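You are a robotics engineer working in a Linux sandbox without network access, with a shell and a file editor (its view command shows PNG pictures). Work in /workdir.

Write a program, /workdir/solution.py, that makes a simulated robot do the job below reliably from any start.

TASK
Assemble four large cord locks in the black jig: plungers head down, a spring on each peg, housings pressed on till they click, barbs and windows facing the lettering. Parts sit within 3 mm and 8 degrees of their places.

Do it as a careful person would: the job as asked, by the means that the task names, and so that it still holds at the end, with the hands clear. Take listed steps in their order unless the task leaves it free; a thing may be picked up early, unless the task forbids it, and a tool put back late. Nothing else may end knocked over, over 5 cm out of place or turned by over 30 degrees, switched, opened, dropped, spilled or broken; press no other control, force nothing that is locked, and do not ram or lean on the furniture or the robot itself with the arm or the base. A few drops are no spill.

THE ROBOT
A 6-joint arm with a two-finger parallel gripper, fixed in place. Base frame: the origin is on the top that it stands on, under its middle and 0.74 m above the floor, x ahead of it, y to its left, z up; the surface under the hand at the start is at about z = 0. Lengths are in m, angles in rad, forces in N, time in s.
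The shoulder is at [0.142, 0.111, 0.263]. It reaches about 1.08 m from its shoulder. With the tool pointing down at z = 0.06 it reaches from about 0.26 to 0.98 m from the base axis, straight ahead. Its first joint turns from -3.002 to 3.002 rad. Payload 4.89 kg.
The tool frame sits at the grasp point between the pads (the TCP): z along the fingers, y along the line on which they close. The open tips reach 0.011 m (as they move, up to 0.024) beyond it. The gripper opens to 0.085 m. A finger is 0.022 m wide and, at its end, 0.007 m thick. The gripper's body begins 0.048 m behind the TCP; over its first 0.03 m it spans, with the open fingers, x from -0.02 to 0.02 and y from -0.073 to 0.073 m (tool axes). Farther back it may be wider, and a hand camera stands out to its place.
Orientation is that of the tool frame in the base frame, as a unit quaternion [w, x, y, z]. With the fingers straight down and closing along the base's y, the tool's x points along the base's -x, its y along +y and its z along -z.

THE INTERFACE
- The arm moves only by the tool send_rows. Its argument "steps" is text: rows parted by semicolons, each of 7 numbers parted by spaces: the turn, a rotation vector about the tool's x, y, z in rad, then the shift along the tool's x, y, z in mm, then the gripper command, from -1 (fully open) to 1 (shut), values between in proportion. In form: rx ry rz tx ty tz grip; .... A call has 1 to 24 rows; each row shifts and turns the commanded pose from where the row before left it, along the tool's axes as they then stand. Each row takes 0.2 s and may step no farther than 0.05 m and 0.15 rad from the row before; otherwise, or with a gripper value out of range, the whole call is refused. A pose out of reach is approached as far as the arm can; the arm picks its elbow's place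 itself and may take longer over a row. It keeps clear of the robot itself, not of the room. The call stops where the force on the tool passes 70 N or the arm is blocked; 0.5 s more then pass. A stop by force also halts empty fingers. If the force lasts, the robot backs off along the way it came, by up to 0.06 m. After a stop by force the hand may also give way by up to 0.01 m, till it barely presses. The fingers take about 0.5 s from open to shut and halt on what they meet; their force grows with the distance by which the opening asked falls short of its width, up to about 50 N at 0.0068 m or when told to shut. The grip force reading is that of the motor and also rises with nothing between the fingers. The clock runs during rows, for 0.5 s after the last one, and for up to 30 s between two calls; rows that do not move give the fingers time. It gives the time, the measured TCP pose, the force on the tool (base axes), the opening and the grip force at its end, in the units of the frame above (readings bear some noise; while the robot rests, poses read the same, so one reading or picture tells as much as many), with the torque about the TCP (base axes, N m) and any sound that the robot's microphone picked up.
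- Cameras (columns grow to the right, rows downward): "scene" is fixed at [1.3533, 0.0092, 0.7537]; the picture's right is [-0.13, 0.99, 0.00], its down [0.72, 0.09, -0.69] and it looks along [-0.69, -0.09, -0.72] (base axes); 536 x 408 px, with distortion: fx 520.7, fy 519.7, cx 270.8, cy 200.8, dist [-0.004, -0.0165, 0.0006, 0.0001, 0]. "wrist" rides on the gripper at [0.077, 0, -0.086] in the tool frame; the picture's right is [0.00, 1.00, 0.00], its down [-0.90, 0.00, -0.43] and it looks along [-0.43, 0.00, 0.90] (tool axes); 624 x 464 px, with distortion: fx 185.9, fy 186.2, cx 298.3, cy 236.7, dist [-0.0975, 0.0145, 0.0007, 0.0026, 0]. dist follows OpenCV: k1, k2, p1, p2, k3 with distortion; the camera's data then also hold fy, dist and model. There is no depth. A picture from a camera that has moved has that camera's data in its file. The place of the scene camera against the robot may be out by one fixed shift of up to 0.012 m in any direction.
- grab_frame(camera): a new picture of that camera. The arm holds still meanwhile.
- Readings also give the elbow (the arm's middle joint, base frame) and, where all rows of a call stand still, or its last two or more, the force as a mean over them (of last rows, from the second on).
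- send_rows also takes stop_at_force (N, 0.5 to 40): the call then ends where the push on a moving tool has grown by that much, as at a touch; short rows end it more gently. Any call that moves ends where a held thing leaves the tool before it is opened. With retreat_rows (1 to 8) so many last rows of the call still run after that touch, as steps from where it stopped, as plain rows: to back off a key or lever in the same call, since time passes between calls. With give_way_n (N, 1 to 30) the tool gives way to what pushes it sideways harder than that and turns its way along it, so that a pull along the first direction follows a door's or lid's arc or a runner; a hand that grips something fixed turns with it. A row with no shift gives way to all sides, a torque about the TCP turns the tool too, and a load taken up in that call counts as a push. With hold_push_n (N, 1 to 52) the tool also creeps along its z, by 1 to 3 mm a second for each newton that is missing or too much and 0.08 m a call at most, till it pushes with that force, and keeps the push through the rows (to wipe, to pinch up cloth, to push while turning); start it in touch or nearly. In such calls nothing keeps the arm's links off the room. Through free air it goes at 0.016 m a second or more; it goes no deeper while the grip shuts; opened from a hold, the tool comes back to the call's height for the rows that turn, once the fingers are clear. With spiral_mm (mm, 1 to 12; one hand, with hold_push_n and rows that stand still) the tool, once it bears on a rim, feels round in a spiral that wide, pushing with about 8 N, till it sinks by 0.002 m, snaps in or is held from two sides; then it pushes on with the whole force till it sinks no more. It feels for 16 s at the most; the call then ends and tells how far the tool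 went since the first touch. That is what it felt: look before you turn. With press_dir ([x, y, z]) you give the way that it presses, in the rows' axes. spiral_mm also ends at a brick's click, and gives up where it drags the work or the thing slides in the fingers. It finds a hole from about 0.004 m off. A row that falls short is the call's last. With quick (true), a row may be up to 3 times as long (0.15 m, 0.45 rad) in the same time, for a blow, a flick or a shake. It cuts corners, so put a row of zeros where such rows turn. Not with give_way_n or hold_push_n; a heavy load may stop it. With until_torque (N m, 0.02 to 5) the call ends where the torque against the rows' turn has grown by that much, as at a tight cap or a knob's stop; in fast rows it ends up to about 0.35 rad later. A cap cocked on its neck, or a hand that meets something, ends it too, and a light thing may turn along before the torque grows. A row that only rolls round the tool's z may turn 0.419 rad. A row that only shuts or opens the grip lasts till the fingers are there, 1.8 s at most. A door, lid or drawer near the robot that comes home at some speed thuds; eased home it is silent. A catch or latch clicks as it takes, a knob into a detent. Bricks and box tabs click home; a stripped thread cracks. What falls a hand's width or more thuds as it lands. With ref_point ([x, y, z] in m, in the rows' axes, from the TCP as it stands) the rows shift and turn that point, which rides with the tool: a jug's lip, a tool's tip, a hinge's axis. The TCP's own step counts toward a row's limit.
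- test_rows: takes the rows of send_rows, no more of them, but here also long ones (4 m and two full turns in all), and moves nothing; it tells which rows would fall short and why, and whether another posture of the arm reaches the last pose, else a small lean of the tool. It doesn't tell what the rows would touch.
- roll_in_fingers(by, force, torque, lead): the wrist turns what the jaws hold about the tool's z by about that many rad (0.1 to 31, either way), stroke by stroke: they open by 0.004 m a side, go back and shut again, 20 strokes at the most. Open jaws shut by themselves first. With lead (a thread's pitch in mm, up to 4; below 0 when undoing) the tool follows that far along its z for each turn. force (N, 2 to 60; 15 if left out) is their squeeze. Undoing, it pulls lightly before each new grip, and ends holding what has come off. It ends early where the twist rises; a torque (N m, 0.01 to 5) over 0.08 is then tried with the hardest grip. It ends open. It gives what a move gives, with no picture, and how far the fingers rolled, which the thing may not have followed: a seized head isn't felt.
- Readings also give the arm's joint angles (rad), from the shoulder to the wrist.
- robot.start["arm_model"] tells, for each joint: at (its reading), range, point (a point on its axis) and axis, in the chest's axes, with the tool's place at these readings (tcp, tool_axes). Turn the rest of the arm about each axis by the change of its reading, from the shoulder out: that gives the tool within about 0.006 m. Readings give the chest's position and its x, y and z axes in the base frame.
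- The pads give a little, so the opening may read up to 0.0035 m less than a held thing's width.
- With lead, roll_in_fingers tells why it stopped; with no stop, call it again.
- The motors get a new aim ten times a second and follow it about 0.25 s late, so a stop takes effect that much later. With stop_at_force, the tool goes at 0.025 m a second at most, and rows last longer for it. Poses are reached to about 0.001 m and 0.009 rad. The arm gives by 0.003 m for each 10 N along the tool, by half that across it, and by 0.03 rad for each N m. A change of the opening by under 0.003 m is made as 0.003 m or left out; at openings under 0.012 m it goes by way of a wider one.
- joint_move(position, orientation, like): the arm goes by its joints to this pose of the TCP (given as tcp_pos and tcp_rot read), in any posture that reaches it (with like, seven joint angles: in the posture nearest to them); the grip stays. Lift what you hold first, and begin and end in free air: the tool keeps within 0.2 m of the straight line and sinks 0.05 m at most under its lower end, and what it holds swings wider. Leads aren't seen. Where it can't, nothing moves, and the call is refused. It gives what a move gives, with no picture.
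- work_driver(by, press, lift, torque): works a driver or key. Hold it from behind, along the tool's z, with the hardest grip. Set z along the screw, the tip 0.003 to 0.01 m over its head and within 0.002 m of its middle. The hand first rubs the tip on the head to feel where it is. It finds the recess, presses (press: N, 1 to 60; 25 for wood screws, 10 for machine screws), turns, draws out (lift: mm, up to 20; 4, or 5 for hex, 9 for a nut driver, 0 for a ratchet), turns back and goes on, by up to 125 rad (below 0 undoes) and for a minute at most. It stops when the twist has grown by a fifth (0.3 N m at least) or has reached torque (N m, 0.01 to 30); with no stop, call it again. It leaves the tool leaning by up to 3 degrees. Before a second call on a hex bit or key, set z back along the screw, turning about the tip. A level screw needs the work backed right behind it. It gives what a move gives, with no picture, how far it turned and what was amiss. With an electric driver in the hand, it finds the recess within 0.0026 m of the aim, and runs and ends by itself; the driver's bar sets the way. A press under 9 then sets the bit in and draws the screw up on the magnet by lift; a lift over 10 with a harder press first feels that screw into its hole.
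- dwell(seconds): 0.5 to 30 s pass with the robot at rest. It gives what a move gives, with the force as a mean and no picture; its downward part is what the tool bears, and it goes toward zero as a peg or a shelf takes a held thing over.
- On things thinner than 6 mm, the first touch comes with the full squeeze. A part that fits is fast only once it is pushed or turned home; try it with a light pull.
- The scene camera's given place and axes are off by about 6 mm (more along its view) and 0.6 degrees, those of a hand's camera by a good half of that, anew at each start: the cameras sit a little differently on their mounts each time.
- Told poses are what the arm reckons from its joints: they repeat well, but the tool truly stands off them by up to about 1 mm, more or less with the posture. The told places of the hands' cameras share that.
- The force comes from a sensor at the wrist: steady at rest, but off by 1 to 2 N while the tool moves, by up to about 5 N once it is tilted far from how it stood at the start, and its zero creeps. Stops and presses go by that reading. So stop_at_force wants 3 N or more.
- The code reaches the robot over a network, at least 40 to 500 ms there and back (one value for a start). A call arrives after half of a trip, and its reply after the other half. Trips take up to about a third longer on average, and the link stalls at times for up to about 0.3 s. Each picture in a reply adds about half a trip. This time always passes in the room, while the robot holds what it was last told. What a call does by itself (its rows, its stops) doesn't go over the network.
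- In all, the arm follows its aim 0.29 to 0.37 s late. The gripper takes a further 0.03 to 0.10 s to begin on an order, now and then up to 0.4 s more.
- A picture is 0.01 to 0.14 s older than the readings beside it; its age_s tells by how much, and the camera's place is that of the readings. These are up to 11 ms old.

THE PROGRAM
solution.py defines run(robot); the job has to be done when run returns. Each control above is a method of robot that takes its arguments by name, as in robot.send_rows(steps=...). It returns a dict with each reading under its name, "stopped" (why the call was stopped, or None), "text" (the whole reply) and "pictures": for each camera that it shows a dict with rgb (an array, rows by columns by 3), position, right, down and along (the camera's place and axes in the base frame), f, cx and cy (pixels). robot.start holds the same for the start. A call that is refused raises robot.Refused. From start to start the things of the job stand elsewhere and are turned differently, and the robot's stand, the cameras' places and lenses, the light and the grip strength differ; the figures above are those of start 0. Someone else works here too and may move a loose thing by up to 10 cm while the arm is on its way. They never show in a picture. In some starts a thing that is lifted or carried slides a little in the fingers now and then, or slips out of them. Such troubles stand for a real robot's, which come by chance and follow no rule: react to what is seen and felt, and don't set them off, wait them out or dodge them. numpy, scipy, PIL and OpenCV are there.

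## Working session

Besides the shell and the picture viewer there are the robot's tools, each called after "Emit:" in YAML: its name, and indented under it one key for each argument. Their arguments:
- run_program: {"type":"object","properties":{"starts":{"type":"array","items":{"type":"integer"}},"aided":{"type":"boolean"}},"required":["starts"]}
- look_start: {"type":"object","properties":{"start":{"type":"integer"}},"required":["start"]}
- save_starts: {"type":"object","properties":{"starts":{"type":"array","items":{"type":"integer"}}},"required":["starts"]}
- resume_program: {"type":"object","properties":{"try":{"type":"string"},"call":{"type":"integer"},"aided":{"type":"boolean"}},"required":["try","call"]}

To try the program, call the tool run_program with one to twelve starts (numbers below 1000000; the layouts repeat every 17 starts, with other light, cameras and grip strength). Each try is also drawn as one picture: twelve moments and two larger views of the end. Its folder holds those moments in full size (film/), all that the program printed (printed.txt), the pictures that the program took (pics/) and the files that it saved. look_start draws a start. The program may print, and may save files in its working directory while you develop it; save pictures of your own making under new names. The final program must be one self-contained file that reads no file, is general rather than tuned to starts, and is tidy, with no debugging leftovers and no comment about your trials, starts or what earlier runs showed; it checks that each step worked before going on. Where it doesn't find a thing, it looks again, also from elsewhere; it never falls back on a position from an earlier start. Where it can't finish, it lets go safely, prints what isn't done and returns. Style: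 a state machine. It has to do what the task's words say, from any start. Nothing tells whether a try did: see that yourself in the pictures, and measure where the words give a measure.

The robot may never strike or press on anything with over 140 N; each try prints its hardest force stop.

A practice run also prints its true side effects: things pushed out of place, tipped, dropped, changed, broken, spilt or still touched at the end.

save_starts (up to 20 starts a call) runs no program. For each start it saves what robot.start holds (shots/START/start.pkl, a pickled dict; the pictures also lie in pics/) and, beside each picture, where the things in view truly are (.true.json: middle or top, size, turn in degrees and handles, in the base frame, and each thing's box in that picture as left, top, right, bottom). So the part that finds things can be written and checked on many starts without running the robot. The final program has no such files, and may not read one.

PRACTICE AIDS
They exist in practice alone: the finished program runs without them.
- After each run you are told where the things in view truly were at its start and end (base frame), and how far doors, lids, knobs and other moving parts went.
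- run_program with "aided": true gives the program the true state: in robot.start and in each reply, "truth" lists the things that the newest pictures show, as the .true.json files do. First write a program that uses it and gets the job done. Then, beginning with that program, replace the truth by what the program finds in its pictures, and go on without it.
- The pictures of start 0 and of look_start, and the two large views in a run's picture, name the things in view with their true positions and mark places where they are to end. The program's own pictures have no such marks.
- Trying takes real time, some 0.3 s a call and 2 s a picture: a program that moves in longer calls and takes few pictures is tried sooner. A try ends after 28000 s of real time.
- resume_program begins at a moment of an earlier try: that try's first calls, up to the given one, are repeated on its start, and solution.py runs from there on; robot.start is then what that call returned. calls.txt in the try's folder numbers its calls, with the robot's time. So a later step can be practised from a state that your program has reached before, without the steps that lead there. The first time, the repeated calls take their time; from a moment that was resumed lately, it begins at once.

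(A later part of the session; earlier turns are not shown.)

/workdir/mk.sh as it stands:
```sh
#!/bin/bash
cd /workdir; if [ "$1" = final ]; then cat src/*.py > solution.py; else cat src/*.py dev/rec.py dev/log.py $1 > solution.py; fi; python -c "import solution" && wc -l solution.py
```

```bash
cd /workdir && cat src/h_look.py src/i_hands.py
```

```text
# ---------------------------------------------------------------- going about and looking

SAME_PLACE = 0.022


class Setback(Exception):
    """A step did not work as planned."""


class Scout:
    """Takes the hand across the table and keeps the bench up to date with what its camera shows."""

    def __init__(self, robot):
        self.arm = Arm(robot)
        self.bench = Bench(self.arm.linkage)
        self.mount = Mount()
        self.area = np.eye(4)
        self.lowest = 0.13
        self.fixtures = 0.0
        self.thorough = False

    def way_to(self, goal, overhang=0.0):
        """Waypoints to the goal, by way of the jig if need be; None if there is no free way."""
        start, opening = self.arm.aim, max(self.arm.opening, round(self.arm.width, 3))
        middle = tool_pose(carry(self.area, (-0.08, 0, 0.2)), heading(self.area))
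        for stations in ([start, goal], [start, middle, goal]):
            legs = [self.bench.route(*leg, opening, overhang) for leg in zip(stations, stations[1:])]
            if all(legs):
                return sum(legs, [])
        return None

    def travel(self, goal, overhang=0.0):
        stops = self.way_to(goal, overhang)
        if not stops or not self.arm.move(*stops, rest=2):
            raise Setback("stopped on the way" if stops else "no free way")

    def snap(self):
        return View(self.arm.picture(), self.mount, self.arm.width)

    def look(self, target, sight, yaw):
        """A list with the view of the target from the end of the sight vector; empty if the camera cannot get there."""
        tool = self.bench.viewpoint(target, target + sight, yaw, self.lowest)
        if self.arm.opening != FULL_OPENING:
            self.arm.set_opening(FULL_OPENING)
        stops = tool is not None and self.way_to(tool)
        if stops and not self.arm.move(*stops, rest=2) and not self.arm.fell_short:
            raise Setback("stopped on the way")
        return [self.snap()] if stops else []

    def look_in_area(self, target, sight, yaw):
        return self.look(carry(self.area, target), self.area[:3, :3] @ sight, heading(self.area) + yaw * DEG)

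    def handy_yaw(self, pose):
        """That direction along a thing in which the wrist is least wound up."""
        yaws = heading(pose), heading(pose) + np.pi
        return min(yaws, key=lambda yaw: abs(self.arm.linkage.roll(tool_pose(pose[:3, 3], yaw))))

    def spot_jig(self, guess):
        """Looks down on a guess from high up. True if the jig is there; the leaflet is then known as well."""
        self.area = on_table(*guess[:2, 3], self.handy_yaw(guess))
        self.lowest = 0.29
        views = [view for x in (-0.16, -0.02) for view in self.look_in_area((x + 0.1, 0, 0), (-0.1, 0, 0.40), 0)]
        yaws = heading(self.area) + np.arange(-12, 13, 2) * DEG
        score, pose = find_bars(JIG, Plan(self.area, (-0.2, -0.1), (0.2, 0.1), 2 * MM), views, yaws)[0]
        if score < 0.5:
            return False
        self.area = pose
        self.bench.jig = Thing(JIG, pose)
        self.bench.walls = find_leaflet(Plan(pose, (-0.5, -0.4), (0.5, 0.4), 3 * MM), views, pose[:3, 3])
        return True

    def overview(self, wide):
        """Views that cover the table around the jig."""
        self.lowest, views = 0.125, []
        stations = (-0.38, -0.2, 0.0, 0.2, 0.38) if wide else (-0.29, -0.1, 0.09, 0.28)
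        rows = (-0.27, -0.08, 0.08, 0.27) if wide else (-0.17, 0.0, 0.17)
        for index, x in enumerate(stations):
            for y in rows[::(-1) ** index]:
                if all(wall.distance(carry(self.area, (0, y, 0))) > 0.05 and wall.distance(carry(self.area, (0, y, 0.24))) > 0.13
                       for wall in self.bench.walls):
                    views += self.look_in_area((x, y, 0), (0, 0, 0.235), 0 if x < 0.15 else 150)
        return views

    def lock_views(self, locks):
        """Views of these locks, from high enough to clear what may lie on them."""
        self.lowest = 0.065
        return [view for lock in locks for view in self.views_around(self.bench.seat(lock, PLUNGER), PLUNGER.looks[0], 0.14)]

    def table_plan(self, pitch):
        return Plan(self.area, (-0.48, -0.39), (0.48, 0.39), pitch)

    def map_obstacles(self, views):
        """Finds the racks, the clutter and the free spots; from then on the hand may come low."""
        bench, plan = self.bench, self.table_plan(3 * MM)
        bench.racks = find_racks(plan, views, bench.jig.boxes())
        bench.clutter, bare, bulky = find_clutter(plan, views, bench.blocks, bench.walls)
        bench.bulk_map = plan, (ndimage.distance_transform_edt(~bulky) * plan.pitch).astype(np.float32)
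        spots = plan.points[::7, ::7][~plan.grown(~bare, 0.035)[::7, ::7]]
        spots = spots[bench.bulk_distance(spots) > 0.08]
        bench.spots = spots[[bench.linkage.spare_reach(tool_pose(spot + EZ * 0.1, 0)) > 0.05 for spot in spots]]
        self.lowest = 0.034

    def map_table(self, views):
        """Finds the obstacles and the loose parts; stray springs are sought only if some are missing."""
        bench = self.bench
        self.map_obstacles(views)
        bench.loose = [Thing(SPRING, pin, merit=0.9) for pin in bench.pins() if not pin_is_bare(pin[:3, 3], views)]
        self.note_parts(find_parts(self.table_plan(3 * MM), views, bench, self.thorough) + bench.fitted)
        if sum(part.shape is SPRING for part in bench.loose + bench.fitted) < len(SLOTS):
            self.note_parts(find_springs(self.table_plan(2 * MM), views, bench, 8, self.fixtures))

    def note_fixtures(self, views):
        """Remembers what looks like a spring and is none, such as screws and writing."""
        plan = self.table_plan(2 * MM)
        self.fixtures = cv2.dilate(steel_map(plan, views, self.bench)[0], disc(2))

    def note_parts(self, parts):
        """Adds parts to the bench; what was taken for clutter at their places is explained by them."""
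        bench = self.bench
        for part in parts:
            clear = cKDTree(part.points()[:, :2]).query(bench.clutter[:, :2], distance_upper_bound=0.02)[0] > 9 * MM
            bench.clutter = bench.clutter[clear | (bench.clutter[:, 2] > 0.0125)]
        bench.loose += [part for part in parts if part not in bench.fitted]

    def calibrate_on(self, views, reaches):
        """Fits the camera's place, together with the jig and the parts that rest level on the table."""
        bench = self.bench
        parts = [part for part in bench.loose if part.shape is not SPRING and part.merit > 0.62 and part.off_level() < 2.5 * MM]
        things = [[JIG, on_table(*bench.jig.place[:2], heading(bench.jig.pose)), spread_of(10, 0.2, 0.05, 5)]]
        things += [[part.shape, part.levelled(), spread_of(3, 0.2, 1, 5)] for part in parts]
        calibrate(self.mount, things, views, reaches)
        for thing, (_, pose, _) in zip([bench.jig, *parts], things):
            thing.pose = pose
        bench.jig.pose = on_table(*bench.jig.place[:2], heading(bench.jig.pose))

    def jig_views(self):
        """Close views of the jig from all around."""
        stances = [((0.06, 0, 0.02), (0.03, 0, 0.12), 150), ((0, 0, 0.02), (0, 0, 0.14), 90), ((0, 0, 0.012), (0, -0.09, 0.11), 90),
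                   ((0.05, 0, 0.02), (-0.04, 0, 0.12), 0), ((-0.06, 0, 0.02), (-0.03, 0, 0.12), 0),
                   ((0, 0, 0.012), (0, 0.09, 0.11), -90), ((0, 0, 0.02), (0, 0, 0.14), -90)]
        return [view for stance in stances for view in self.look_in_area(*stance)]

    def views_around(self, pose, leans, distance=0.105):
        """Views of a place from directions that lean so many degrees along and across the thing there."""
        yaw = self.handy_yaw(pose)
        sights = [turn(EZ * yaw)[:3, :3] @ (np.tan(along * DEG), np.tan(across * DEG), 1) for along, across in leans]
        return [view for sight in sights for view in self.look(pose[:3, 3], sight * distance, yaw)]

    def rescan(self, centre, views):
        """Finds the white parts at a place anew, and those beside it as far as they are plain to see."""
        bench = self.bench
        found = find_parts(Plan(on_table(*centre[:2], 0), (-0.075, -0.075), (0.075, 0.075), 2 * MM), views, bench, self.thorough)
        found = [part for part in found if apart(part.place, centre) < (0.055 if part.merit > SURE else SAME_PLACE)]
        bench.loose = [part for part in bench.loose if part.shape is SPRING
                       or apart(part.place, centre) > (SAME_PLACE if part.merit > LIKELY else 0.045)
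                       and all(apart(part.place, other.place) > 0.012 for other in found)]
        self.note_parts(found)
        return found

    def inspect(self, part):
        """Looks closely where a part was seen. Gives what is there now, or None."""
        if part.shape is not SPRING:
            seen = self.inspect_white(part)
        else:
            self.bench.loose.remove(part)
            seen = self.inspect_pin(part) if self.bench.on_pin(part) else self.inspect_stray(part)
        if seen:
            seen.ground = self.bench.ground_under(seen)
            if seen.upright:
                seen.pose = on_table(*seen.place[:2], heading(seen.pose), seen.place[2])
            elif seen.shape is not SPRING and seen.off_level() < 1.2 * MM:
                seen.pose = seen.levelled()
        return seen

    def inspect_white(self, part):
        """Adds views till the part is found and its sides are told apart."""
        views, seen = [], None
        for leans in part.shape.looks:
            views += self.views_around(part.pose, leans)
            seen = nearest(self.rescan(part.place, views), part.place, LIKELY)
            if seen:
                part = seen
                if read_marks(seen, views, self.bench.boxes()) > 1.2 or seen.shape is PLUNGER and not seen.upright:
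                    break
        return seen

    def inspect_pin(self, spring):
        """Measures the rack again, and with it the pin that the spring stands on."""
        bench, rack = self.bench, self.bench.spring_rack
        views = self.views_around(spring.pose @ turn(EZ * np.pi / 2), SPRING.looks[0], distance=0.12)
        seen = fit_block(SPRING_RACK, rack.pose, views)
        if seen.agreement < 0.35 or apart(seen.place, rack.place) > 6 * MM:
            raise Setback("the spring rack is not where it was")
        moved = on_table(*seen.place[:2], heading(seen.pose)) @ inverse(rack.pose)
        for thing in [spring, rack, *(part for part in bench.loose if part.shape is SPRING and bench.on_pin(part))]:
            thing.pose = moved @ thing.pose
        if pin_is_bare(spring.place, views):
            return None
        bench.loose.append(spring)
        return spring

    def inspect_stray(self, spring):
        views, plan = [], Plan(on_table(*spring.place[:2], 0), (-0.025, -0.025), (0.025, 0.025), 1 * MM)
        for leans in SPRING.looks:
            views += self.views_around(spring.pose @ turn(EZ * np.pi / 2), leans, distance=0.09)
            seen = nearest(find_springs(plan, views, self.bench, 3), spring.place, 0.42)
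            if seen:
                self.note_parts([seen])
                return seen
        return None


def nearest(parts, place, least_merit):
    """The well-seen part at or close to a place, if there is one."""
    parts = [part for part in parts if part.merit > least_merit and apart(part.place, place) < SAME_PLACE]
    return min(parts, key=lambda part: apart(part.place, place), default=None)


# ---------------------------------------------------------------- handling the parts

OVERHANG = 0.016


class Worker(Scout):
    """Picks parts up, sets them down and fits them."""

    def __init__(self, robot):
        super().__init__(robot)
        self.load = None

    def check_load(self):
        part, grasp = self.load
        if not -2 * MM < self.arm.width - grasp.width < 1.6 * MM:
            raise Setback(f"the {part.shape.name} is not in the fingers as it should be")

    def still_there(self, part):
        view = self.snap()
        seen = fit_pose(part.shape, part.pose, [view], spread_of(3, 0.2, 1, 8), boxes=self.bench.boxes())
        return seen.agreement > 0.25 and np.linalg.norm(seen.place - part.place) < 2.5 * MM

    def pick(self, part, grasp):
        arm, tool = self.arm, grasp.tool(part.pose)
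        hover = nudge(tool, np.r_[grasp.away * 0.035, 0, 0, 0])
        arm.set_opening(grasp.opening)
        self.travel(hover)
        if part.shape is not SPRING and not self.still_there(part):
            raise Setback(f"the {part.shape.name} has moved")
        self.bench.failed_picks.append(tool)
        if not arm.settle(hover) or arm.feel(tool, 4, stride=2 * MM) > 1.5 * MM:
            raise Setback("something is in the way of the fingers")
        if underside(tool, grasp.width) < part.ground + 2 * MM:
            if arm.feel(raised(tool, part.ground - 2.5 * MM - underside(tool, grasp.opening)), 3):
                excess = underside(arm.pose, grasp.opening) - part.ground
                if excess > 1.8 * MM:
                    raise Setback("the fingers do not reach the ground")
                tool = raised(tool, excess)
            arm.settle(tool)
        miss = gap(arm.pose, tool)[:3] @ tool[:3, :3]
        grasp.held = shift(miss[0], 0, miss[2]) @ grasp.held
        arm.set_opening(0.0)
        self.load = part, grasp
        self.check_load()
        self.bench.loose.remove(part)
        arm.stride = arm.LOADED_STRIDE
        arm.move(raised(arm.aim, 0.02))
        self.check_load()
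        self.bench.failed_picks.pop()

    def carry_to(self, tool):
        self.travel(tool, OVERHANG)
        self.check_load()

    def release(self):
        arm, (_, grasp) = self.arm, self.load
        arm.set_opening(grasp.opening)
        self.load, arm.stride = None, arm.FREE_STRIDE
        arm.back_off(EZ, 0.04)

    def set_down(self, target):
        """Lowers the held part till it touches the table, and lets go."""
        arm, (part, grasp) = self.arm, self.load
        tool = grasp.tool(target)
        self.bench.used_spots = np.r_[self.bench.used_spots, [target[:3, 3]]]
        self.carry_to(raised(tool, 0.035))
        left = arm.feel(raised(tool, 6 * MM), 3, stride=2 * MM)
        self.check_load()
        if left > 6 * MM:
            self.bench.spots = self.bench.spots[apart(self.bench.spots, target[:3, 3]) > 0.08]
            raise Setback("the free spot is taken")
        if not left:
            arm.feel(raised(tool, -5 * MM), 3)
        self.check_load()
        self.release()
        part.pose, part.ground, part.merit, part.passed_over = target, 0.0, 0.8, False
        self.bench.loose.append(part)

    def seat(self, target):
        """Lowers the held part into its place, feeling around for it where it stops short."""
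        arm, (part, grasp) = self.arm, self.load
        shape, tool = part.shape, grasp.tool(target)
        self.carry_to(raised(tool, shape.entry + 8 * MM))
        for offset in shape.search:
            goal = shift(*target[:3, :2] @ offset * MM) @ tool
            if not arm.settle(raised(goal, shape.entry)):
                raise Setback("stopped above the jig")
            left = arm.feel(raised(goal, -2 * MM), shape.seat_force, stride=1.25 * MM)
            self.check_load()
            if left - 2 * MM < shape.seat_play:
                self.release()
                return
        raise Setback(f"the {shape.name} does not go in")

    def sits_well(self, part, seat):
        """Whether a part is in its seat. A spring is felt for; the others are measured, and must face the lettering."""
        if part.shape is SPRING:
            excess = self.touch_top(part)
            self.arm.back_off(EZ, 0.03)
            return abs(excess) < 3 * MM
        views, boxes = [], self.bench.jig.boxes()
        for leans in part.shape.looks:
            views += self.views_around(seat, leans)
            seen = fit_pose(part.shape, seat, views, spread_of(2, 2, 8, 8), (4, 3, 2, 1.5, 1, 1), boxes)
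            if read_marks(seen, views, boxes) > 1.2 and seen.agreement > 0.4:
                break
        part.pose, part.agreement, miss = seen.pose, seen.agreement, gap(seat, seen.pose)
        return seen.agreement > 0.4 and np.linalg.norm(miss[:3]) < 2.2 * MM and np.linalg.norm(miss[3:]) < 6 * DEG

    def touch_top(self, part):
        """Feels down on a part with shut fingers. Gives how much higher than its top they stop."""
        arm, top = self.arm, part.place[2] + part.shape.half[2]
        tool = tool_pose(np.r_[part.place[:2], top + tip_reach(0)], self.handy_yaw(self.bench.jig.pose))
        arm.set_opening(0.0)
        self.travel(raised(tool, 0.028))
        if not arm.feel(raised(tool, 0.012), 4, stride=4 * MM):
            arm.settle(raised(tool, 8 * MM))
            arm.feel(raised(tool, -4 * MM), 3)
        return underside(arm.pose, 0.0) - top

    def press(self, housing):
        """Presses on a housing, harder and harder, till it clicks."""
        arm, before = self.arm, self.arm.snaps
        if abs(self.touch_top(housing)) < 3 * MM:
            for force in (20, 32, 44, 52, 52):
                if arm.snaps == before:
                    arm.push(force)
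        arm.back_off(EZ, 0.04)
        return arm.snaps > before

    def free_hand(self):
        """Gets the hand clear and empty; what it still holds is set down on the table."""
        arm = self.arm
        if self.load and (self.load[0] in self.bench.loose or arm.width < 2 * MM):
            self.release()
        arm.back_off(EZ, max(0.005, TRAVEL_HEIGHT + OVERHANG - underside(arm.aim, arm.opening)))
        if self.load:
            part, grasp = self.load
            grasp.width, grasp.opening = arm.width, arm.width + 12 * MM
            rests = sorted(part.shape.upright() + part.shape.flat(), key=lambda rest: slant(-grasp.tool(rest)[:3, 2])
                           + (not stands_clear(grasp.tool(rest), grasp.width, -2 * MM)))
            target = self.bench.free_place(Thing(part.shape, arm.pose @ grasp.held), grasp, rests[0])
            self.set_down(part.pose if target is None else target)

    def let_go(self):
        """Lowers what the hand holds till it touches, opens, and draws back."""
        if self.load:
            self.arm.feel(raised(self.arm.aim, -underside(self.arm.aim, self.arm.opening)), 3, stride=2 * MM)
            self.release()
        self.arm.back_off(EZ, 0.08)
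```

```bash
cd /workdir && cat src/j_job.py; cat dev/log.py dev/rec.py; cat dev/ctx.sh
```

```text
# ---------------------------------------------------------------- the job

class State(Enum):
    FIND_JIG = auto()
    CALIBRATE = auto()
    SURVEY = auto()
    CHOOSE = auto()
    CLEAR = auto()
    INSPECT = auto()
    MOVE = auto()
    FIT = auto()
    CHECK = auto()
    TAKE_OFF = auto()
    PRESS = auto()
    RECOVER = auto()
    FINISH = auto()


class Job:
    """The state machine. Each state has a method of its name that does its step and gives the next state."""
    MOST_STEPS, MOST_SETBACKS, MOST_VAIN_SURVEYS = 320, 30, 4

    def __init__(self, robot):
        self.worker = Worker(robot)
        self.arm, self.bench = self.worker.arm, self.worker.bench
        self.troubles = (Setback, robot.Refused)
        self.calibrated = False
        self.lock = self.part = self.plan = None
        self.visits = []
        self.setbacks = self.vain_surveys = self.moves = 0

    def run(self):
        state = State.FIND_JIG
        for _ in range(self.MOST_STEPS):
            if state is State.FINISH:
                break
            try:
                state = getattr(self, state.name.lower())()
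            except self.troubles as trouble:
                print(f"{state.name.lower()}: {trouble}")
                self.setbacks += 1
                state = State.RECOVER if self.setbacks <= self.MOST_SETBACKS else State.FINISH
        self.finish()

    def find_jig(self):
        """Looks for the jig with both cameras, and again with the arm swung to either side."""
        arm = self.arm
        station = raised(arm.aim, max(0.0, 0.31 - arm.aim[2, 3]))
        for swing in np.array([0, 20, -20]) * DEG:
            for camera in ("scene", "wrist"):
                arm.move(turn(EZ * swing) @ station)
                if any(self.worker.spot_jig(guess) for _, guess in jig_candidates(View(arm.picture(camera)))):
                    return State.CALIBRATE
        print("The jig was not found.")
        return State.FINISH

    def calibrate(self):
        """Maps the table, and measures the jig together with the camera's place on the hand."""
        worker, jig = self.worker, self.bench.jig
        views = worker.overview(wide=False)
        worker.map_obstacles(views)
        close = worker.jig_views()
        worker.calibrate_on(views + close, (10, 8, 6, 4, 3, 2, 1.5))
        for _ in range(2):
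            worker.map_table(views)
            worker.calibrate_on(views + close, (3, 2, 1.5, 1, 1))
        worker.note_fixtures(views)
        jig.pose = jig.pose @ shift(slot_offset(jig, close))
        if lettering_contrast(jig, close) < 0:
            jig.pose = jig.pose @ turn(EZ * np.pi)
        self.calibrated = True
        return State.CHOOSE

    def survey(self):
        """Maps the table anew, with close views of doubtful locks. After vain surveys it looks harder."""
        worker = self.worker
        views = worker.overview(wide=self.vain_surveys % 2 == 1)
        views += worker.lock_views([lock for lock in self.bench.locks if lock.doubtful or self.vain_surveys > 1])
        if self.vain_surveys > 2:
            worker.fixtures = 0.0
        worker.thorough = self.vain_surveys > 1
        worker.map_table(views)
        return State.CHOOSE

    def promise(self, part):
        """A find counts for less the more often it was looked at, and if it lies far from the jig."""
        visits = sum(apart(part.place, place) < 0.015 for place in self.visits)
        return part.merit - 0.15 * visits - max(0.0, apart(part.place, self.bench.jig.place) - 0.3)

    def choose(self):
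        """Doubts are settled first. Then come all plungers, then all springs, then all housings."""
        bench = self.bench
        locks = [lock for lock in bench.locks if not lock.clicked and not lock.given_up]
        if not locks:
            return State.FINISH
        lock = self.lock = min(locks, key=lambda lock: (not lock.doubtful, bool(lock.lacking), len(lock.parts)))
        parts = sorted((part for part in bench.loose if not part.passed_over), key=self.promise, reverse=True)
        in_the_way = [part for part in parts if self.promise(part) > 0.1 and bench.lies_on(lock, part)]
        if in_the_way:
            self.part, lock.doubtful = in_the_way[0], True
            return State.CLEAR
        if lock.doubtful:
            return State.CHECK
        if not lock.lacking:
            return State.PRESS
        shape = lock.lacking[0]
        wanted = ([part for part in parts if part.shape is shape]
                  + [part for part in parts if SPRING not in (shape, part.shape) and part.merit < SURE])
        if wanted:
            self.part = wanted[0]
            return State.INSPECT
        self.vain_surveys += 1
        if self.vain_surveys <= self.MOST_VAIN_SURVEYS:
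            return State.SURVEY
        print(f"No further {shape.name} was found that could be taken.")
        lock.given_up = True
        return State.CHOOSE

    def look_at_part(self):
        """Looks closely at the chosen part. What stays unclear there is passed over till the next survey."""
        expected = self.part
        self.visits.append(expected.place)
        self.part = self.worker.inspect(expected)
        if self.part is None and expected.merit > SURE:
            raise Setback(f"the {expected.shape.name} is not where it was seen")
        for part in self.bench.loose:
            if part.merit < SURE and apart(part.place, expected.place) < SAME_PLACE:
                part.passed_over = True
        return self.part

    def clear(self):
        """Plans to take a part that is in the way to a free spot. What proves to be nothing no longer bars the lock."""
        bench, part = self.bench, self.look_at_part()
        self.plan = part and bench.plan_move(part)
        if self.plan:
            for other in bench.loose:
                other.passed_over = False
            return State.MOVE
        if part:
            part.passed_over = True
        else:
            bench.loose = [other for other in bench.loose if other.merit > LIKELY or not bench.lies_on(self.lock, other)]
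        return State.CHOOSE

    def inspect(self):
        """Looks closely at the chosen part, and plans how to handle it."""
        bench, part = self.bench, self.look_at_part()
        if part is None or part.shape is not self.lock.lacking[0]:
            return State.CHOOSE
        self.plan = bench.plan_fitting(part, bench.seat(self.lock, part.shape))
        if self.plan:
            return State.FIT
        self.plan = bench.plan_move(part)
        if self.plan:
            return State.MOVE
        part.passed_over = True
        neighbours = [other for other in bench.loose
                      if apart(other.place, part.place) < 0.06 and not other.passed_over and not bench.on_pin(other)]
        self.part = min(neighbours, key=lambda other: apart(other.place, part.place), default=None)
        return State.CLEAR if self.part else State.CHOOSE

    def move(self):
        """Sets the part down on a free spot, upright if that can be."""
        self.moves += 1
        if self.moves % 5 == 0:
            raise Setback("moving parts about does not help")
        grasp, target = self.plan
        self.worker.pick(self.part, grasp)
        self.worker.set_down(target)
        wanted = not self.lock.doubtful and self.part.shape in self.lock.lacking[:1]
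        return State.INSPECT if wanted else State.CHOOSE

    def fit(self):
        """Puts the part on the lock. Once it has been over its seat it may be there, whatever goes wrong."""
        (grasp, target), lock = self.plan, self.lock
        self.moves = 0
        self.worker.pick(self.part, grasp)
        snaps = self.arm.snaps
        try:
            self.worker.seat(target)
        finally:
            if apart((self.arm.pose @ grasp.held)[:3, 3], target[:3, 3]) < 0.03:
                lock.parts.append(Thing(self.part.shape, target))
                lock.doubtful = True
                lock.clicked = self.part.shape is HOUSING and self.arm.snaps > snaps
        return State.CHOOSE

    def check(self):
        """Makes sure that the top part of the lock sits in its place, the right way round."""
        lock = self.lock
        if lock.parts and not self.worker.sits_well(lock.parts[-1], self.bench.seat(lock, lock.parts[-1].shape)):
            return State.TAKE_OFF
        lock.doubtful, self.vain_surveys = False, 0
        return State.TAKE_OFF if lock.vain_presses == 2 else State.CHOOSE

    def take_off(self):
        """Plans to take the top part off the lock again; if it was not seen there, it has to be sought."""
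        bench, part = self.bench, self.lock.parts.pop()
        self.lock.doubtful, self.lock.vain_presses = True, 0
        part.ground = bench.ground_under(part)
        self.part, self.plan = part, part.agreement > 0.4 and bench.plan_move(part)
        if not self.plan:
            raise Setback(f"the {part.shape.name} does not sit as it should")
        bench.loose.append(part)
        return State.MOVE

    def press(self):
        """Presses the housing home."""
        lock = self.lock
        lock.clicked = self.worker.press(lock.parts[-1])
        if not lock.clicked:
            lock.doubtful = True
            lock.vain_presses += 1
        return State.CHOOSE

    def recover(self):
        self.worker.free_hand()
        return State.SURVEY if self.calibrated else State.FIND_JIG

    def finish(self):
        for step in (self.worker.free_hand, self.worker.let_go):
            try:
                step()
            except self.troubles as trouble:
                print(f"finish: {trouble}")
        for number, lock in enumerate(self.bench.locks, 1):
            if not lock.clicked:
                print(f"Not done: lock {number} lacks {', '.join(shape.name for shape in lock.lacking) or 'the click'}.")


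def run(robot):
    Job(robot).run()
def _wrap(cls,name,before=None,after=None):
    f=getattr(cls,name)
    def g(self,*a,**k):
        if before: before(self,*a,**k)
        r=f(self,*a,**k)
        if after: after(self,r,*a,**k)
        return r
    setattr(cls,name,g)
G={}
def say(*a): print('%4d %4.0f'%(G['R'].calls,G['R'].last['t']),*a,file=G['log'],flush=True)
def near(kind,p):
    T=[t for t in G['R'].truth or [] if t['name']=='large lock '+kind]
    if not T: return 'no truth'
    t=min(T,key=lambda t:np.linalg.norm(p-t['centre'])); return 'true %s y%d t%d d%s'%(np.round(np.array(t['centre'])*1000).astype(int),t['yaw'],t['tilt'],np.round((t['centre']-p)/MM,1))
def mid(shape,pose): return carry(pose,[0,0,.0016 if shape is PLUNGER else 0])
for n in [s.name.lower() for s in State]:
    _wrap(Job,n,before=lambda j,n=n:(setattr(G['R'],'tag','%s%d'%(n,G['R'].calls)),say('==',n,j.lock and j.bench.locks.index(j.lock),j.part and j.part.shape.name) if n not in('choose','inspect','check') else 0))
_wrap(Job,'calibrate',after=lambda j,r:say('jig',show(j.bench.jig.pose),'mount',show(j.worker.mount.offset),[(p.shape.name[0],round(float(p.merit),2)) for p in j.bench.loose]))
_wrap(Job,'calibrate',after=lambda j,r:setattr(G['R'],'ready',True))
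_wrap(Job,'survey',after=lambda j,r:say([(p.shape.name[0],round(float(p.merit),2),*np.round(p.place[:2]/MM).astype(int).tolist()) for p in j.bench.loose]))
_wrap(Scout,'inspect',after=lambda w,p,_:say('insp',p.shape.name,show(p.pose),'%.2f'%p.merit,'lead %.1f'%G.get('lead',0),'gr %.0f'%(p.ground/MM),near(p.shape.name,mid(p.shape,p.pose))) if p else say('insp NONE for',_.shape.name,show(_.pose),'%.2f'%_.merit))
_rm=read_marks
def read_marks(*a): G['lead']=_rm(*a); return G['lead']
_fp=fit_pose
def fit_pose(*a,**k): G['fit']=_fp(*a,**k); return G['fit']
def _gr(w,p,g):
    t=g.tool(p.pose); say('pick w%.1f o%.1f'%(g.width/MM,g.opening/MM),'tilt %.0f'%(slant(-t[:3,2])/DEG),'camz %.2f'%t[2,0],'held',show(g.held),'under %.1f'%(underside(t,g.width)/MM))
def _inhand(w,tag):
    if not G['R'].truth: return
    p,g=w.load; G['R'].tag='hand_'+tag; v=w.snap(); G['R'].shots[-1].update(held=g.held.copy(),kind=p.shape.name); pose=w.arm.pose@g.held
    say('  ',tag,'w %.1f'%(w.arm.width/MM),show(pose),near(p.shape.name,mid(p.shape,pose)))
_wrap(Worker,'pick',before=_gr,after=lambda w,r,p,g:_inhand(w,'lifted'))
_wrap(Worker,'carry_to',after=lambda w,r,t:_inhand(w,'carried'))
_wrap(Worker,'still_there',after=lambda w,r,p:say('   there',r,'%.2f'%G['fit'].agreement,(G['fit'].place-p.place)/MM))
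_wrap(Arm,'feel',after=lambda a,r,goal,*x,**k:say('   feel left %.1f'%(r/MM),'under %.1f'%(underside(a.pose,max(a.opening,round(a.width,3)))/MM),'xy',gap(goal,a.pose)[:2]/MM,'F',a.force,a.reading.get('heard') or '') if r else 0)
_wrap(Arm,'push',after=lambda a,r,f:say('   push',f,'under %.1f'%(underside(a.pose,0)/MM),a.force,a.reading.get('heard')))
_wrap(Arm,'follow',after=lambda a,r,*x,**k:say('   STOP',a.reading['stopped'],[l for l in a.reading['text'].split('\n') if 'reach' in l],'w %.1f'%(a.width/MM),a.reading.get('heard')) if not r and ('stop_at_force' not in k or 'force on the tool chang' not in str(a.reading['stopped'])) else (say('   heard',a.reading['heard']) if a.reading.get('heard') else 0))
_wrap(Worker,'sits_well',after=lambda w,r,p,seat:say('seated',p.shape.name,r,show(inverse(seat)@p.pose),'%.2f'%G['fit'].agreement,'lead %.1f'%G['lead'],near(p.shape.name,mid(p.shape,p.pose))))
_print=print
def print(*a,**k):
    if 'file' not in k: say('!!',*a)
    _print(*a,**k)
def run(robot):
    R=G['R']=Rec(robot); G['log']=open('log.txt','w'); job=Job(R); job.MOST_SETBACKS=SETBACKS; t=time.process_time()
    try: job.run()
    finally:
        b=job.bench; print('clicked',sum(l.clicked for l in b.locks),'setbacks',job.setbacks,'cpu %d'%(time.process_time()-t))
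        print('calls',R.calls,'pics',len(R.shots),'t %d'%R.last['t']); R.save(mount=job.worker.mount.offset,jig=b.jig and b.jig.pose,area=job.worker.area,walls=[(w.pose,w.half) for w in b.walls],start={k:v for k,v in robot.start.items() if k!='pictures'})
SETBACKS=8


# ---- development recorder
import pickle, time
np.set_printoptions(precision=2,suppress=True,linewidth=170)
def show(p): return '[%s | %s]'%(' '.join('%.1f'%v for v in p[:3,3]/MM),' '.join('%.1f'%v for v in Rotation.from_matrix(p[:3,:3]).as_euler('ZYX',degrees=True)))
MAXCALLS=1400
class Rec:
    def __init__(s,robot):
        s.r=robot; s.start=robot.start; s.Refused=robot.Refused; s.shots=[]; s.tag=''; s.last=robot.start; s.truth=robot.start.get('truth'); s.calls=0; s.known=[]; s.ready=False
    def send_rows(s,**k):
        if s.calls>MAXCALLS: raise RuntimeError('call cap')
        s.last=s.r.send_rows(**k); s.calls+=1; return s.last
    def grab_frame(s,**k):
        r=s.r.grab_frame(**k); s.truth=r.get('truth'); s.calls+=1
        s.shots.append(dict(name=s.tag,pic=r['pictures'][k['camera']],truth=s.truth,call=s.calls,read={a:b for a,b in s.last.items() if a not in('truth','pictures','text')}))
        for t in s.truth or []:
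            if not any(n==t['name'] and np.linalg.norm(np.subtract(c,t['centre']))<.004 for n,c in s.known):
                if s.ready and not s.tag.startswith('hand') and (t['centre'][2]<.026 or 'lock' not in t['name']): say('NEW',t['name'],t['centre'],t.get('yaw'),t.get('tilt'))
                s.known.append((t['name'],t['centre']))
        return r
    def __getattr__(s,n): return getattr(s.r,n)
    def save(s,**extra): pickle.dump(dict(shots=s.shots,**extra),open('data.pkl','wb'))
#!/bin/bash
# context of setbacks: ctx.sh RUN [before] [after]
grep -B${2:-6} -A${3:-8} '!! [a-z_]*:' runs/$1/log.txt | cut -c1-${4:-190}
```

```bash
cd /workdir && ./mk.sh
```

```text
2338 solution.py
```

Emit:
run_program:
  starts: [49,53,59]
  aided: true

```text
start 49: the program ran to its end; ended at 1572 s after 697 calls; force stops 0; side effects: none; picture: runs/028_start49/film.png
truly, at the start (base frame, m): large lock plunger middle [0.895, -0.31, 0.012], turned -38.0 degrees; large lock plunger middle [0.701, -0.277, 0.012], turned 160.0 degrees; large lock plunger middle [0.934, -0.138, 0.012], turned 18.0 degrees; large lock plunger middle [0.808, -0.299, 0.012], turned 20.0 degrees; large lock housing middle [0.499, -0.266, 0.007], turned 26.0 degrees; large lock housing middle [0.85, -0.208, 0.007], turned -29.0 degrees; large lock housing middle [0.561, -0.097, 0.007], turned -168.0 degrees; large lock housing middle [0.617, -0.06, 0.013], turned -99.0 degrees; spring rack middle [0.502, -0.183, 0.011], turned 175.0 degrees; plunger rack middle [0.719, -0.086, 0.007], turned 176.0 degrees; yellow drawcord middle [0.365, -0.178, 0.003]; red drawcord middle [0.278, -0.178, 0.003]
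truly, at the end (base frame, m): large lock housing middle [0.731, -0.246, 0.037], turned 180.0 degrees; large lock housing middle [0.575, -0.245, 0.037], turned 180.0 degrees; large lock housing middle [0.679, -0.245, 0.037], turned 180.0 degrees; large lock housing middle [0.627, -0.245, 0.037], turned 180.0 degrees; spring rack middle [0.502, -0.183, 0.011], turned 175.0 degrees; housing rack middle [0.652, -0.335, 0.011], turned 180.0 degrees; yellow cord tip middle [0.385, -0.264, 0.006], turned 180.0 degrees; leaflet middle [0.675, -0.479, 0.133], turned 175.0 degrees; plunger rack middle [0.719, -0.086, 0.007], turned 176.0 degrees; yellow drawcord middle [0.365, -0.178, 0.003]; yellow cord tip middle [0.343, -0.264, 0.006], turned 180.0 degrees; red cord tip middle [0.299, -0.264, 0.006], turned 180.0 degrees; red drawcord middle [0.278, -0.178, 0.003]; red cord tip middle [0.257, -0.264, 0.006], turned 180.0 degrees; white cord tip middle [0.213, -0.264, 0.006], turned 180.0 degrees; white drawcord middle [0.193, -0.178, 0.003]
move: something is in the way of the fingers
clicked 4 setbacks 1 cpu 151
calls 697 pics 164 t 1571

start 53: the program ran to its end; ended at 1496 s after 677 calls; force stops 0; side effects: none; picture: runs/028_start53/film.png
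truly, at the start (base frame, m): large lock plunger middle [0.794, -0.33, 0.012], turned -42.0 degrees; large lock spring middle [0.642, -0.111, 0.023], turned 179.0 degrees; large lock plunger middle [0.639, 0.046, 0.012], turned 155.0 degrees; large lock plunger middle [0.611, -0.24, 0.012], turned 57.0 degrees; large lock plunger middle [0.811, 0.023, 0.012], turned 84.0 degrees; large lock housing middle [0.716, -0.025, 0.007], turned -161.0 degrees; large lock housing middle [0.745, -0.157, 0.007], turned 164.0 degrees; large lock housing middle [0.589, -0.051, 0.007], turned -43.0 degrees; large lock housing middle [0.602, -0.144, 0.007], turned 175.0 degrees; spring rack middle [0.585, -0.11, 0.011], turned 179.0 degrees; yellow drawcord middle [0.415, -0.128, 0.003]; red drawcord middle [0.328, -0.128, 0.003]; yellow cord tip middle [0.435, -0.214, 0.006], turned 180.0 degrees
truly, at the end (base frame, m): large lock plunger middle [0.677, -0.195, 0.028], turned -180.0 degrees; large lock plunger middle [0.625, -0.195, 0.028], turned -180.0 degrees; large lock plunger middle [0.781, -0.195, 0.028], turned -180.0 degrees; large lock plunger middle [0.729, -0.195, 0.028], turned 180.0 degrees; large lock housing middle [0.677, -0.195, 0.037], turned 180.0 degrees; large lock housing middle [0.781, -0.195, 0.037], turned 180.0 degrees; large lock housing middle [0.625, -0.195, 0.037], turned -180.0 degrees; large lock housing middle [0.729, -0.195, 0.037], turned -180.0 degrees; spring rack middle [0.585, -0.11, 0.011], turned 179.0 degrees; housing rack middle [0.703, -0.285, 0.011], turned 180.0 degrees; yellow cord tip middle [0.435, -0.214, 0.006], turned 180.0 degrees; plunger rack middle [0.808, -0.1, 0.007], turned 180.0 degrees; yellow drawcord middle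 [0.415, -0.128, 0.003]; leaflet middle [0.713, -0.469, 0.133], turned 180.0 degrees; yellow cord tip middle [0.394, -0.214, 0.006], turned -180.0 degrees; red cord tip middle [0.349, -0.214, 0.006], turned 180.0 degrees
clicked 4 setbacks 0 cpu 73
calls 677 pics 160 t 1495

start 59: the program ran to its end; ended at 1744 s after 907 calls; force stops 1, the hardest at 83 N; side effects: none; picture: runs/028_start59/film.png
truly, at the start (base frame, m): large lock plunger middle [0.715, 0.05, 0.012], turned 157.0 degrees; large lock plunger middle [0.976, -0.055, 0.012], turned 114.0 degrees; large lock spring middle [0.591, -0.017, 0.023], turned 178.0 degrees; large lock plunger middle [0.502, -0.28, 0.012], turned 10.0 degrees; large lock plunger middle [0.715, -0.099, 0.012], turned 119.0 degrees; large lock housing middle [0.928, 0.005, 0.007], turned -84.0 degrees; large lock housing middle [0.639, -0.103, 0.007], turned 91.0 degrees; large lock housing middle [0.564, -0.252, 0.007], turned 171.0 degrees; large lock housing middle [0.851, 0.019, 0.007], turned 164.0 degrees; red cord tip middle [0.308, -0.164, 0.006], turned -180.0 degrees; white cord tip middle [0.263, -0.164, 0.006], turned 180.0 degrees; red cord tip middle [0.349, -0.164, 0.006], turned 180.0 degrees; white cord tip middle [0.222, -0.164, 0.006], turned -180.0 degrees; yellow cord tip middle [0.394, -0.164, 0.006], turned -180.0 degrees; blue cord tip middle [0.176, -0.164, 0.006], turned 180.0 degrees; yellow cord tip middle [0.435, -0.164, 0.006], turned 180.0 degrees
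truly, at the end (base frame, m): large lock plunger middle [0.677, -0.145, 0.028], turned -180.0 degrees; large lock plunger middle [0.729, -0.145, 0.028], turned -180.0 degrees; large lock plunger middle [0.625, -0.145, 0.028], turned -180.0 degrees; large lock plunger middle [0.781, -0.145, 0.028], turned 180.0 degrees; large lock housing middle [0.677, -0.145, 0.037], turned -180.0 degrees; large lock housing middle [0.781, -0.145, 0.037], turned 180.0 degrees; large lock housing middle [0.625, -0.145, 0.037], turned -180.0 degrees; large lock housing middle [0.729, -0.145, 0.037], turned -180.0 degrees; housing rack middle [0.703, -0.235, 0.011], turned 180.0 degrees; spring rack middle [0.573, -0.017, 0.011], turned 178.0 degrees; yellow cord tip middle [0.435, -0.164, 0.006], turned 180.0 degrees; plunger rack middle [0.808, -0.05, 0.007], turned 180.0 degrees; yellow drawcord middle [0.415, -0.078, 0.003]; yellow cord tip middle [0.394, -0.164, 0.006], turned -180.0 degrees; leaflet middle [0.801, -0.396, 0.133], turned -177.0 degrees; red cord tip middle [0.349, -0.164, 0.006], turned 180.0 degrees
fit: the spring is not in the fingers as it should be
move: stopped on the way
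inspect: stopped on the way
clicked 4 setbacks 3 cpu 134
calls 907 pics 252 t 1744
```

```bash
cd /workdir && dev/ctx.sh 028_start59 8 6 200; echo ------; dev/ctx.sh 028_start49 8 3 200
```

```text
 277  509    carried w 4.9 [676.8 -145.8 61.8 | 0.0 0.0 0.0] true [ 677 -146   62] y-154 t0 d[ 0.2 -0.2  0.2]
 280  516    feel left 2.1 under 40.7 xy [0.25 0.07] F [0.  0.  0.9] 
 291  533    feel left 4.3 under 47.8 xy [-0.21  0.27] F [-0.4  0.3  1.5] 
 293  535 seated spring True [0.0 0.0 0.0 | 180.0 0.0 0.0] 0.84 lead 2.2 true [ 677 -146   62] y-154 t0 d[ 0.1 -0.7 23.5]
 300  543 insp spring [515.7 -15.1 23.0 | -91.5 0.0 0.0] 0.90 lead 2.2 gr 14 true [515 -15  23] y178 t0 d[-0.7  0.1  0. ]
 300  543 == fit 3 spring
 300  543 pick w4.3 o16.3 tilt 0 camz 0.00 held [0.0 0.0 25.2 | 180.0 0.0 180.0] under 24.0
 306  557    STOP stopped in row 3: the held thing left the tool; the commanded pose is now the measured one [] w 0.0 None
 306  557 !! fit: the spring is not in the fingers as it should be
 306  557 == recover 3 spring
 311  563 == survey 3 spring
 329  592 [('s', 0.9, 516, -16), ('h', 0.87, 564, -252), ('h', 0.76, 928, 5), ('h', 0.81, 851, 19), ('h', 0.82, 639, -103)]
 336  610 insp spring [515.8 -15.1 23.0 | -91.6 0.0 0.0] 0.90 lead 2.2 gr 14 true [516 -15  23] y-180 t0 d[0.2 0.1 0. ]
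 336  610 == fit 3 spring
 336  610 pick w4.3 o16.3 tilt 0 camz 0.00 held [0.0 0.0 25.2 | 180.0 0.0 180.0] under 24.0
--
 357  650 seated spring True [0.0 0.0 0.0 | 180.0 0.0 0.0] 0.83 lead 2.2 true [ 626 -145   62] y-64 t1 d[ 0.7  0.  23.5]
 369  676 insp housing [564.4 -251.9 7.1 | 171.5 0.0 90.0] 0.86 lead 0.7 gr 0 true [ 564 -252    7] y171 t90 d[-0.4 -0.1 -0.1]
 369  676 == move 0 housing
 369  676 pick w27.8 o39.8 tilt 0 camz 0.00 held [0.0 0.0 17.3 | 0.0 0.0 -90.0] under 1.1
 372  684    there True 0.91 [-0.43 -0.01 -0.  ]
 378  696    feel left 3.3 under 0.8 xy [-0.04 -0.04] F [-0.2 -0.4  0.5] 
 382  701    lifted w 28.1 [564.4 -252.0 28.0 | 171.4 -0.4 89.9] true [ 564 -252   27] y171 t90 d[-0.4 -0.  -1. ]
 383  705    STOP stopped in row 21: the held thing left the tool; the commanded pose is now the measured one [] w 0.0 None
 383  705 !! move: stopped on the way
 383  705 == recover 0 housing
 388  711 == survey 0 housing
 391  717 NEW large lock housing [0.445, -0.182, 0.012] 45.0 124
 406  740 [('h', 0.52, 447, -185), ('h', 0.82, 639, -103), ('h', 0.77, 928, 5), ('h', 0.8, 851, 19)]
 413  763 insp housing [639.3 -103.2 7.1 | 90.9 0.0 90.0] 0.82 lead 1.3 gr 0 true [ 639 -103    7] y91 t90 d[-0.3  0.2 -0.1]
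 413  763 == move 0 housing
--
 642 1189 == press 2 housing
 648 1200    feel left 4.7 under 52.3 xy [-0.06 -0.2 ] F [-0.8 -0.3  0.8] 
 649 1203    push 20 under 50.7 [-3.5 -0.1 18.5] snap
 662 1226 insp NONE for housing [447.2 -185.1 6.7 | 29.6 0.0 90.0] 0.52
 662 1226 == survey 3 None
 666 1234 NEW white drawcord [0.243, -0.078, 0.003] None None
 697 1294 [('h', 0.48, 447, -183)]
 708 1328    STOP stopped in row 14: the force on the tool passed its limit at 83 N (the readings are from after the stop); the commanded pose is now the measured one [] w 85.3 None
 708 1328 !! inspect: stopped on the way
 708 1328 == recover 3 housing
 710 1331 == survey 3 housing
 746 1400 [('h', 0.49, 447, -183)]
 761 1450 insp NONE for housing [446.7 -183.2 6.7 | -120.5 0.0 89.9] 0.49
 761 1450 == survey 3 None
 802 1516 [('h', 0.81, 445, -182)]
------
  88  221    lifted w 6.5 [895.0 -310.5 30.7 | -38.4 0.1 -0.0] true [ 895 -310   33] y-38 t0 d[-0.   0.5  0.7]
  91  229    carried w 6.5 [678.3 -245.5 44.5 | 180.0 0.1 0.0] true [ 678 -245   47] y-180 t0 d[-0.3  0.5  0.9]
 103  251 seated plunger True [-0.1 -0.3 0.2 | -0.3 -0.2 -0.9] 0.72 lead 2.8 true [ 678 -245   28] y-180 t0 d[-0.1  0.9 -0.5]
 109  265 insp plunger [700.8 -278.0 10.6 | 159.3 0.0 0.0] 0.66 lead 3.0 gr 0 true [ 701 -277   12] y160 t0 d[ 0.2  1.  -0.2]
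 109  265 == move 2 plunger
 109  265 pick w6.5 o12.0 tilt 0 camz 0.00 held [-15.5 0.0 27.5 | 180.0 0.0 180.0] under 13.9
 113  300    there True 0.78 [-0.2  -0.43  0.01]
 117  310    feel left 1.9 under 15.8 xy [-0.   -0.28] F [-0.2  0.4  1.1] 
 117  310 !! move: something is in the way of the fingers
 117  310 == recover 2 plunger
 119  313 == survey 2 plunger
 138  350 [('s', 0.9, 559, -188), ('s', 0.9, 521, -185), ('s', 0.9, 483, -182), ('s', 0.9, 445, -179), ('h', 0.65, 850, -211), ('h', 0.84, 499, -267), ('h', 0.74, 617, -61), ('h', 0.77, 561, -98), ('p
```

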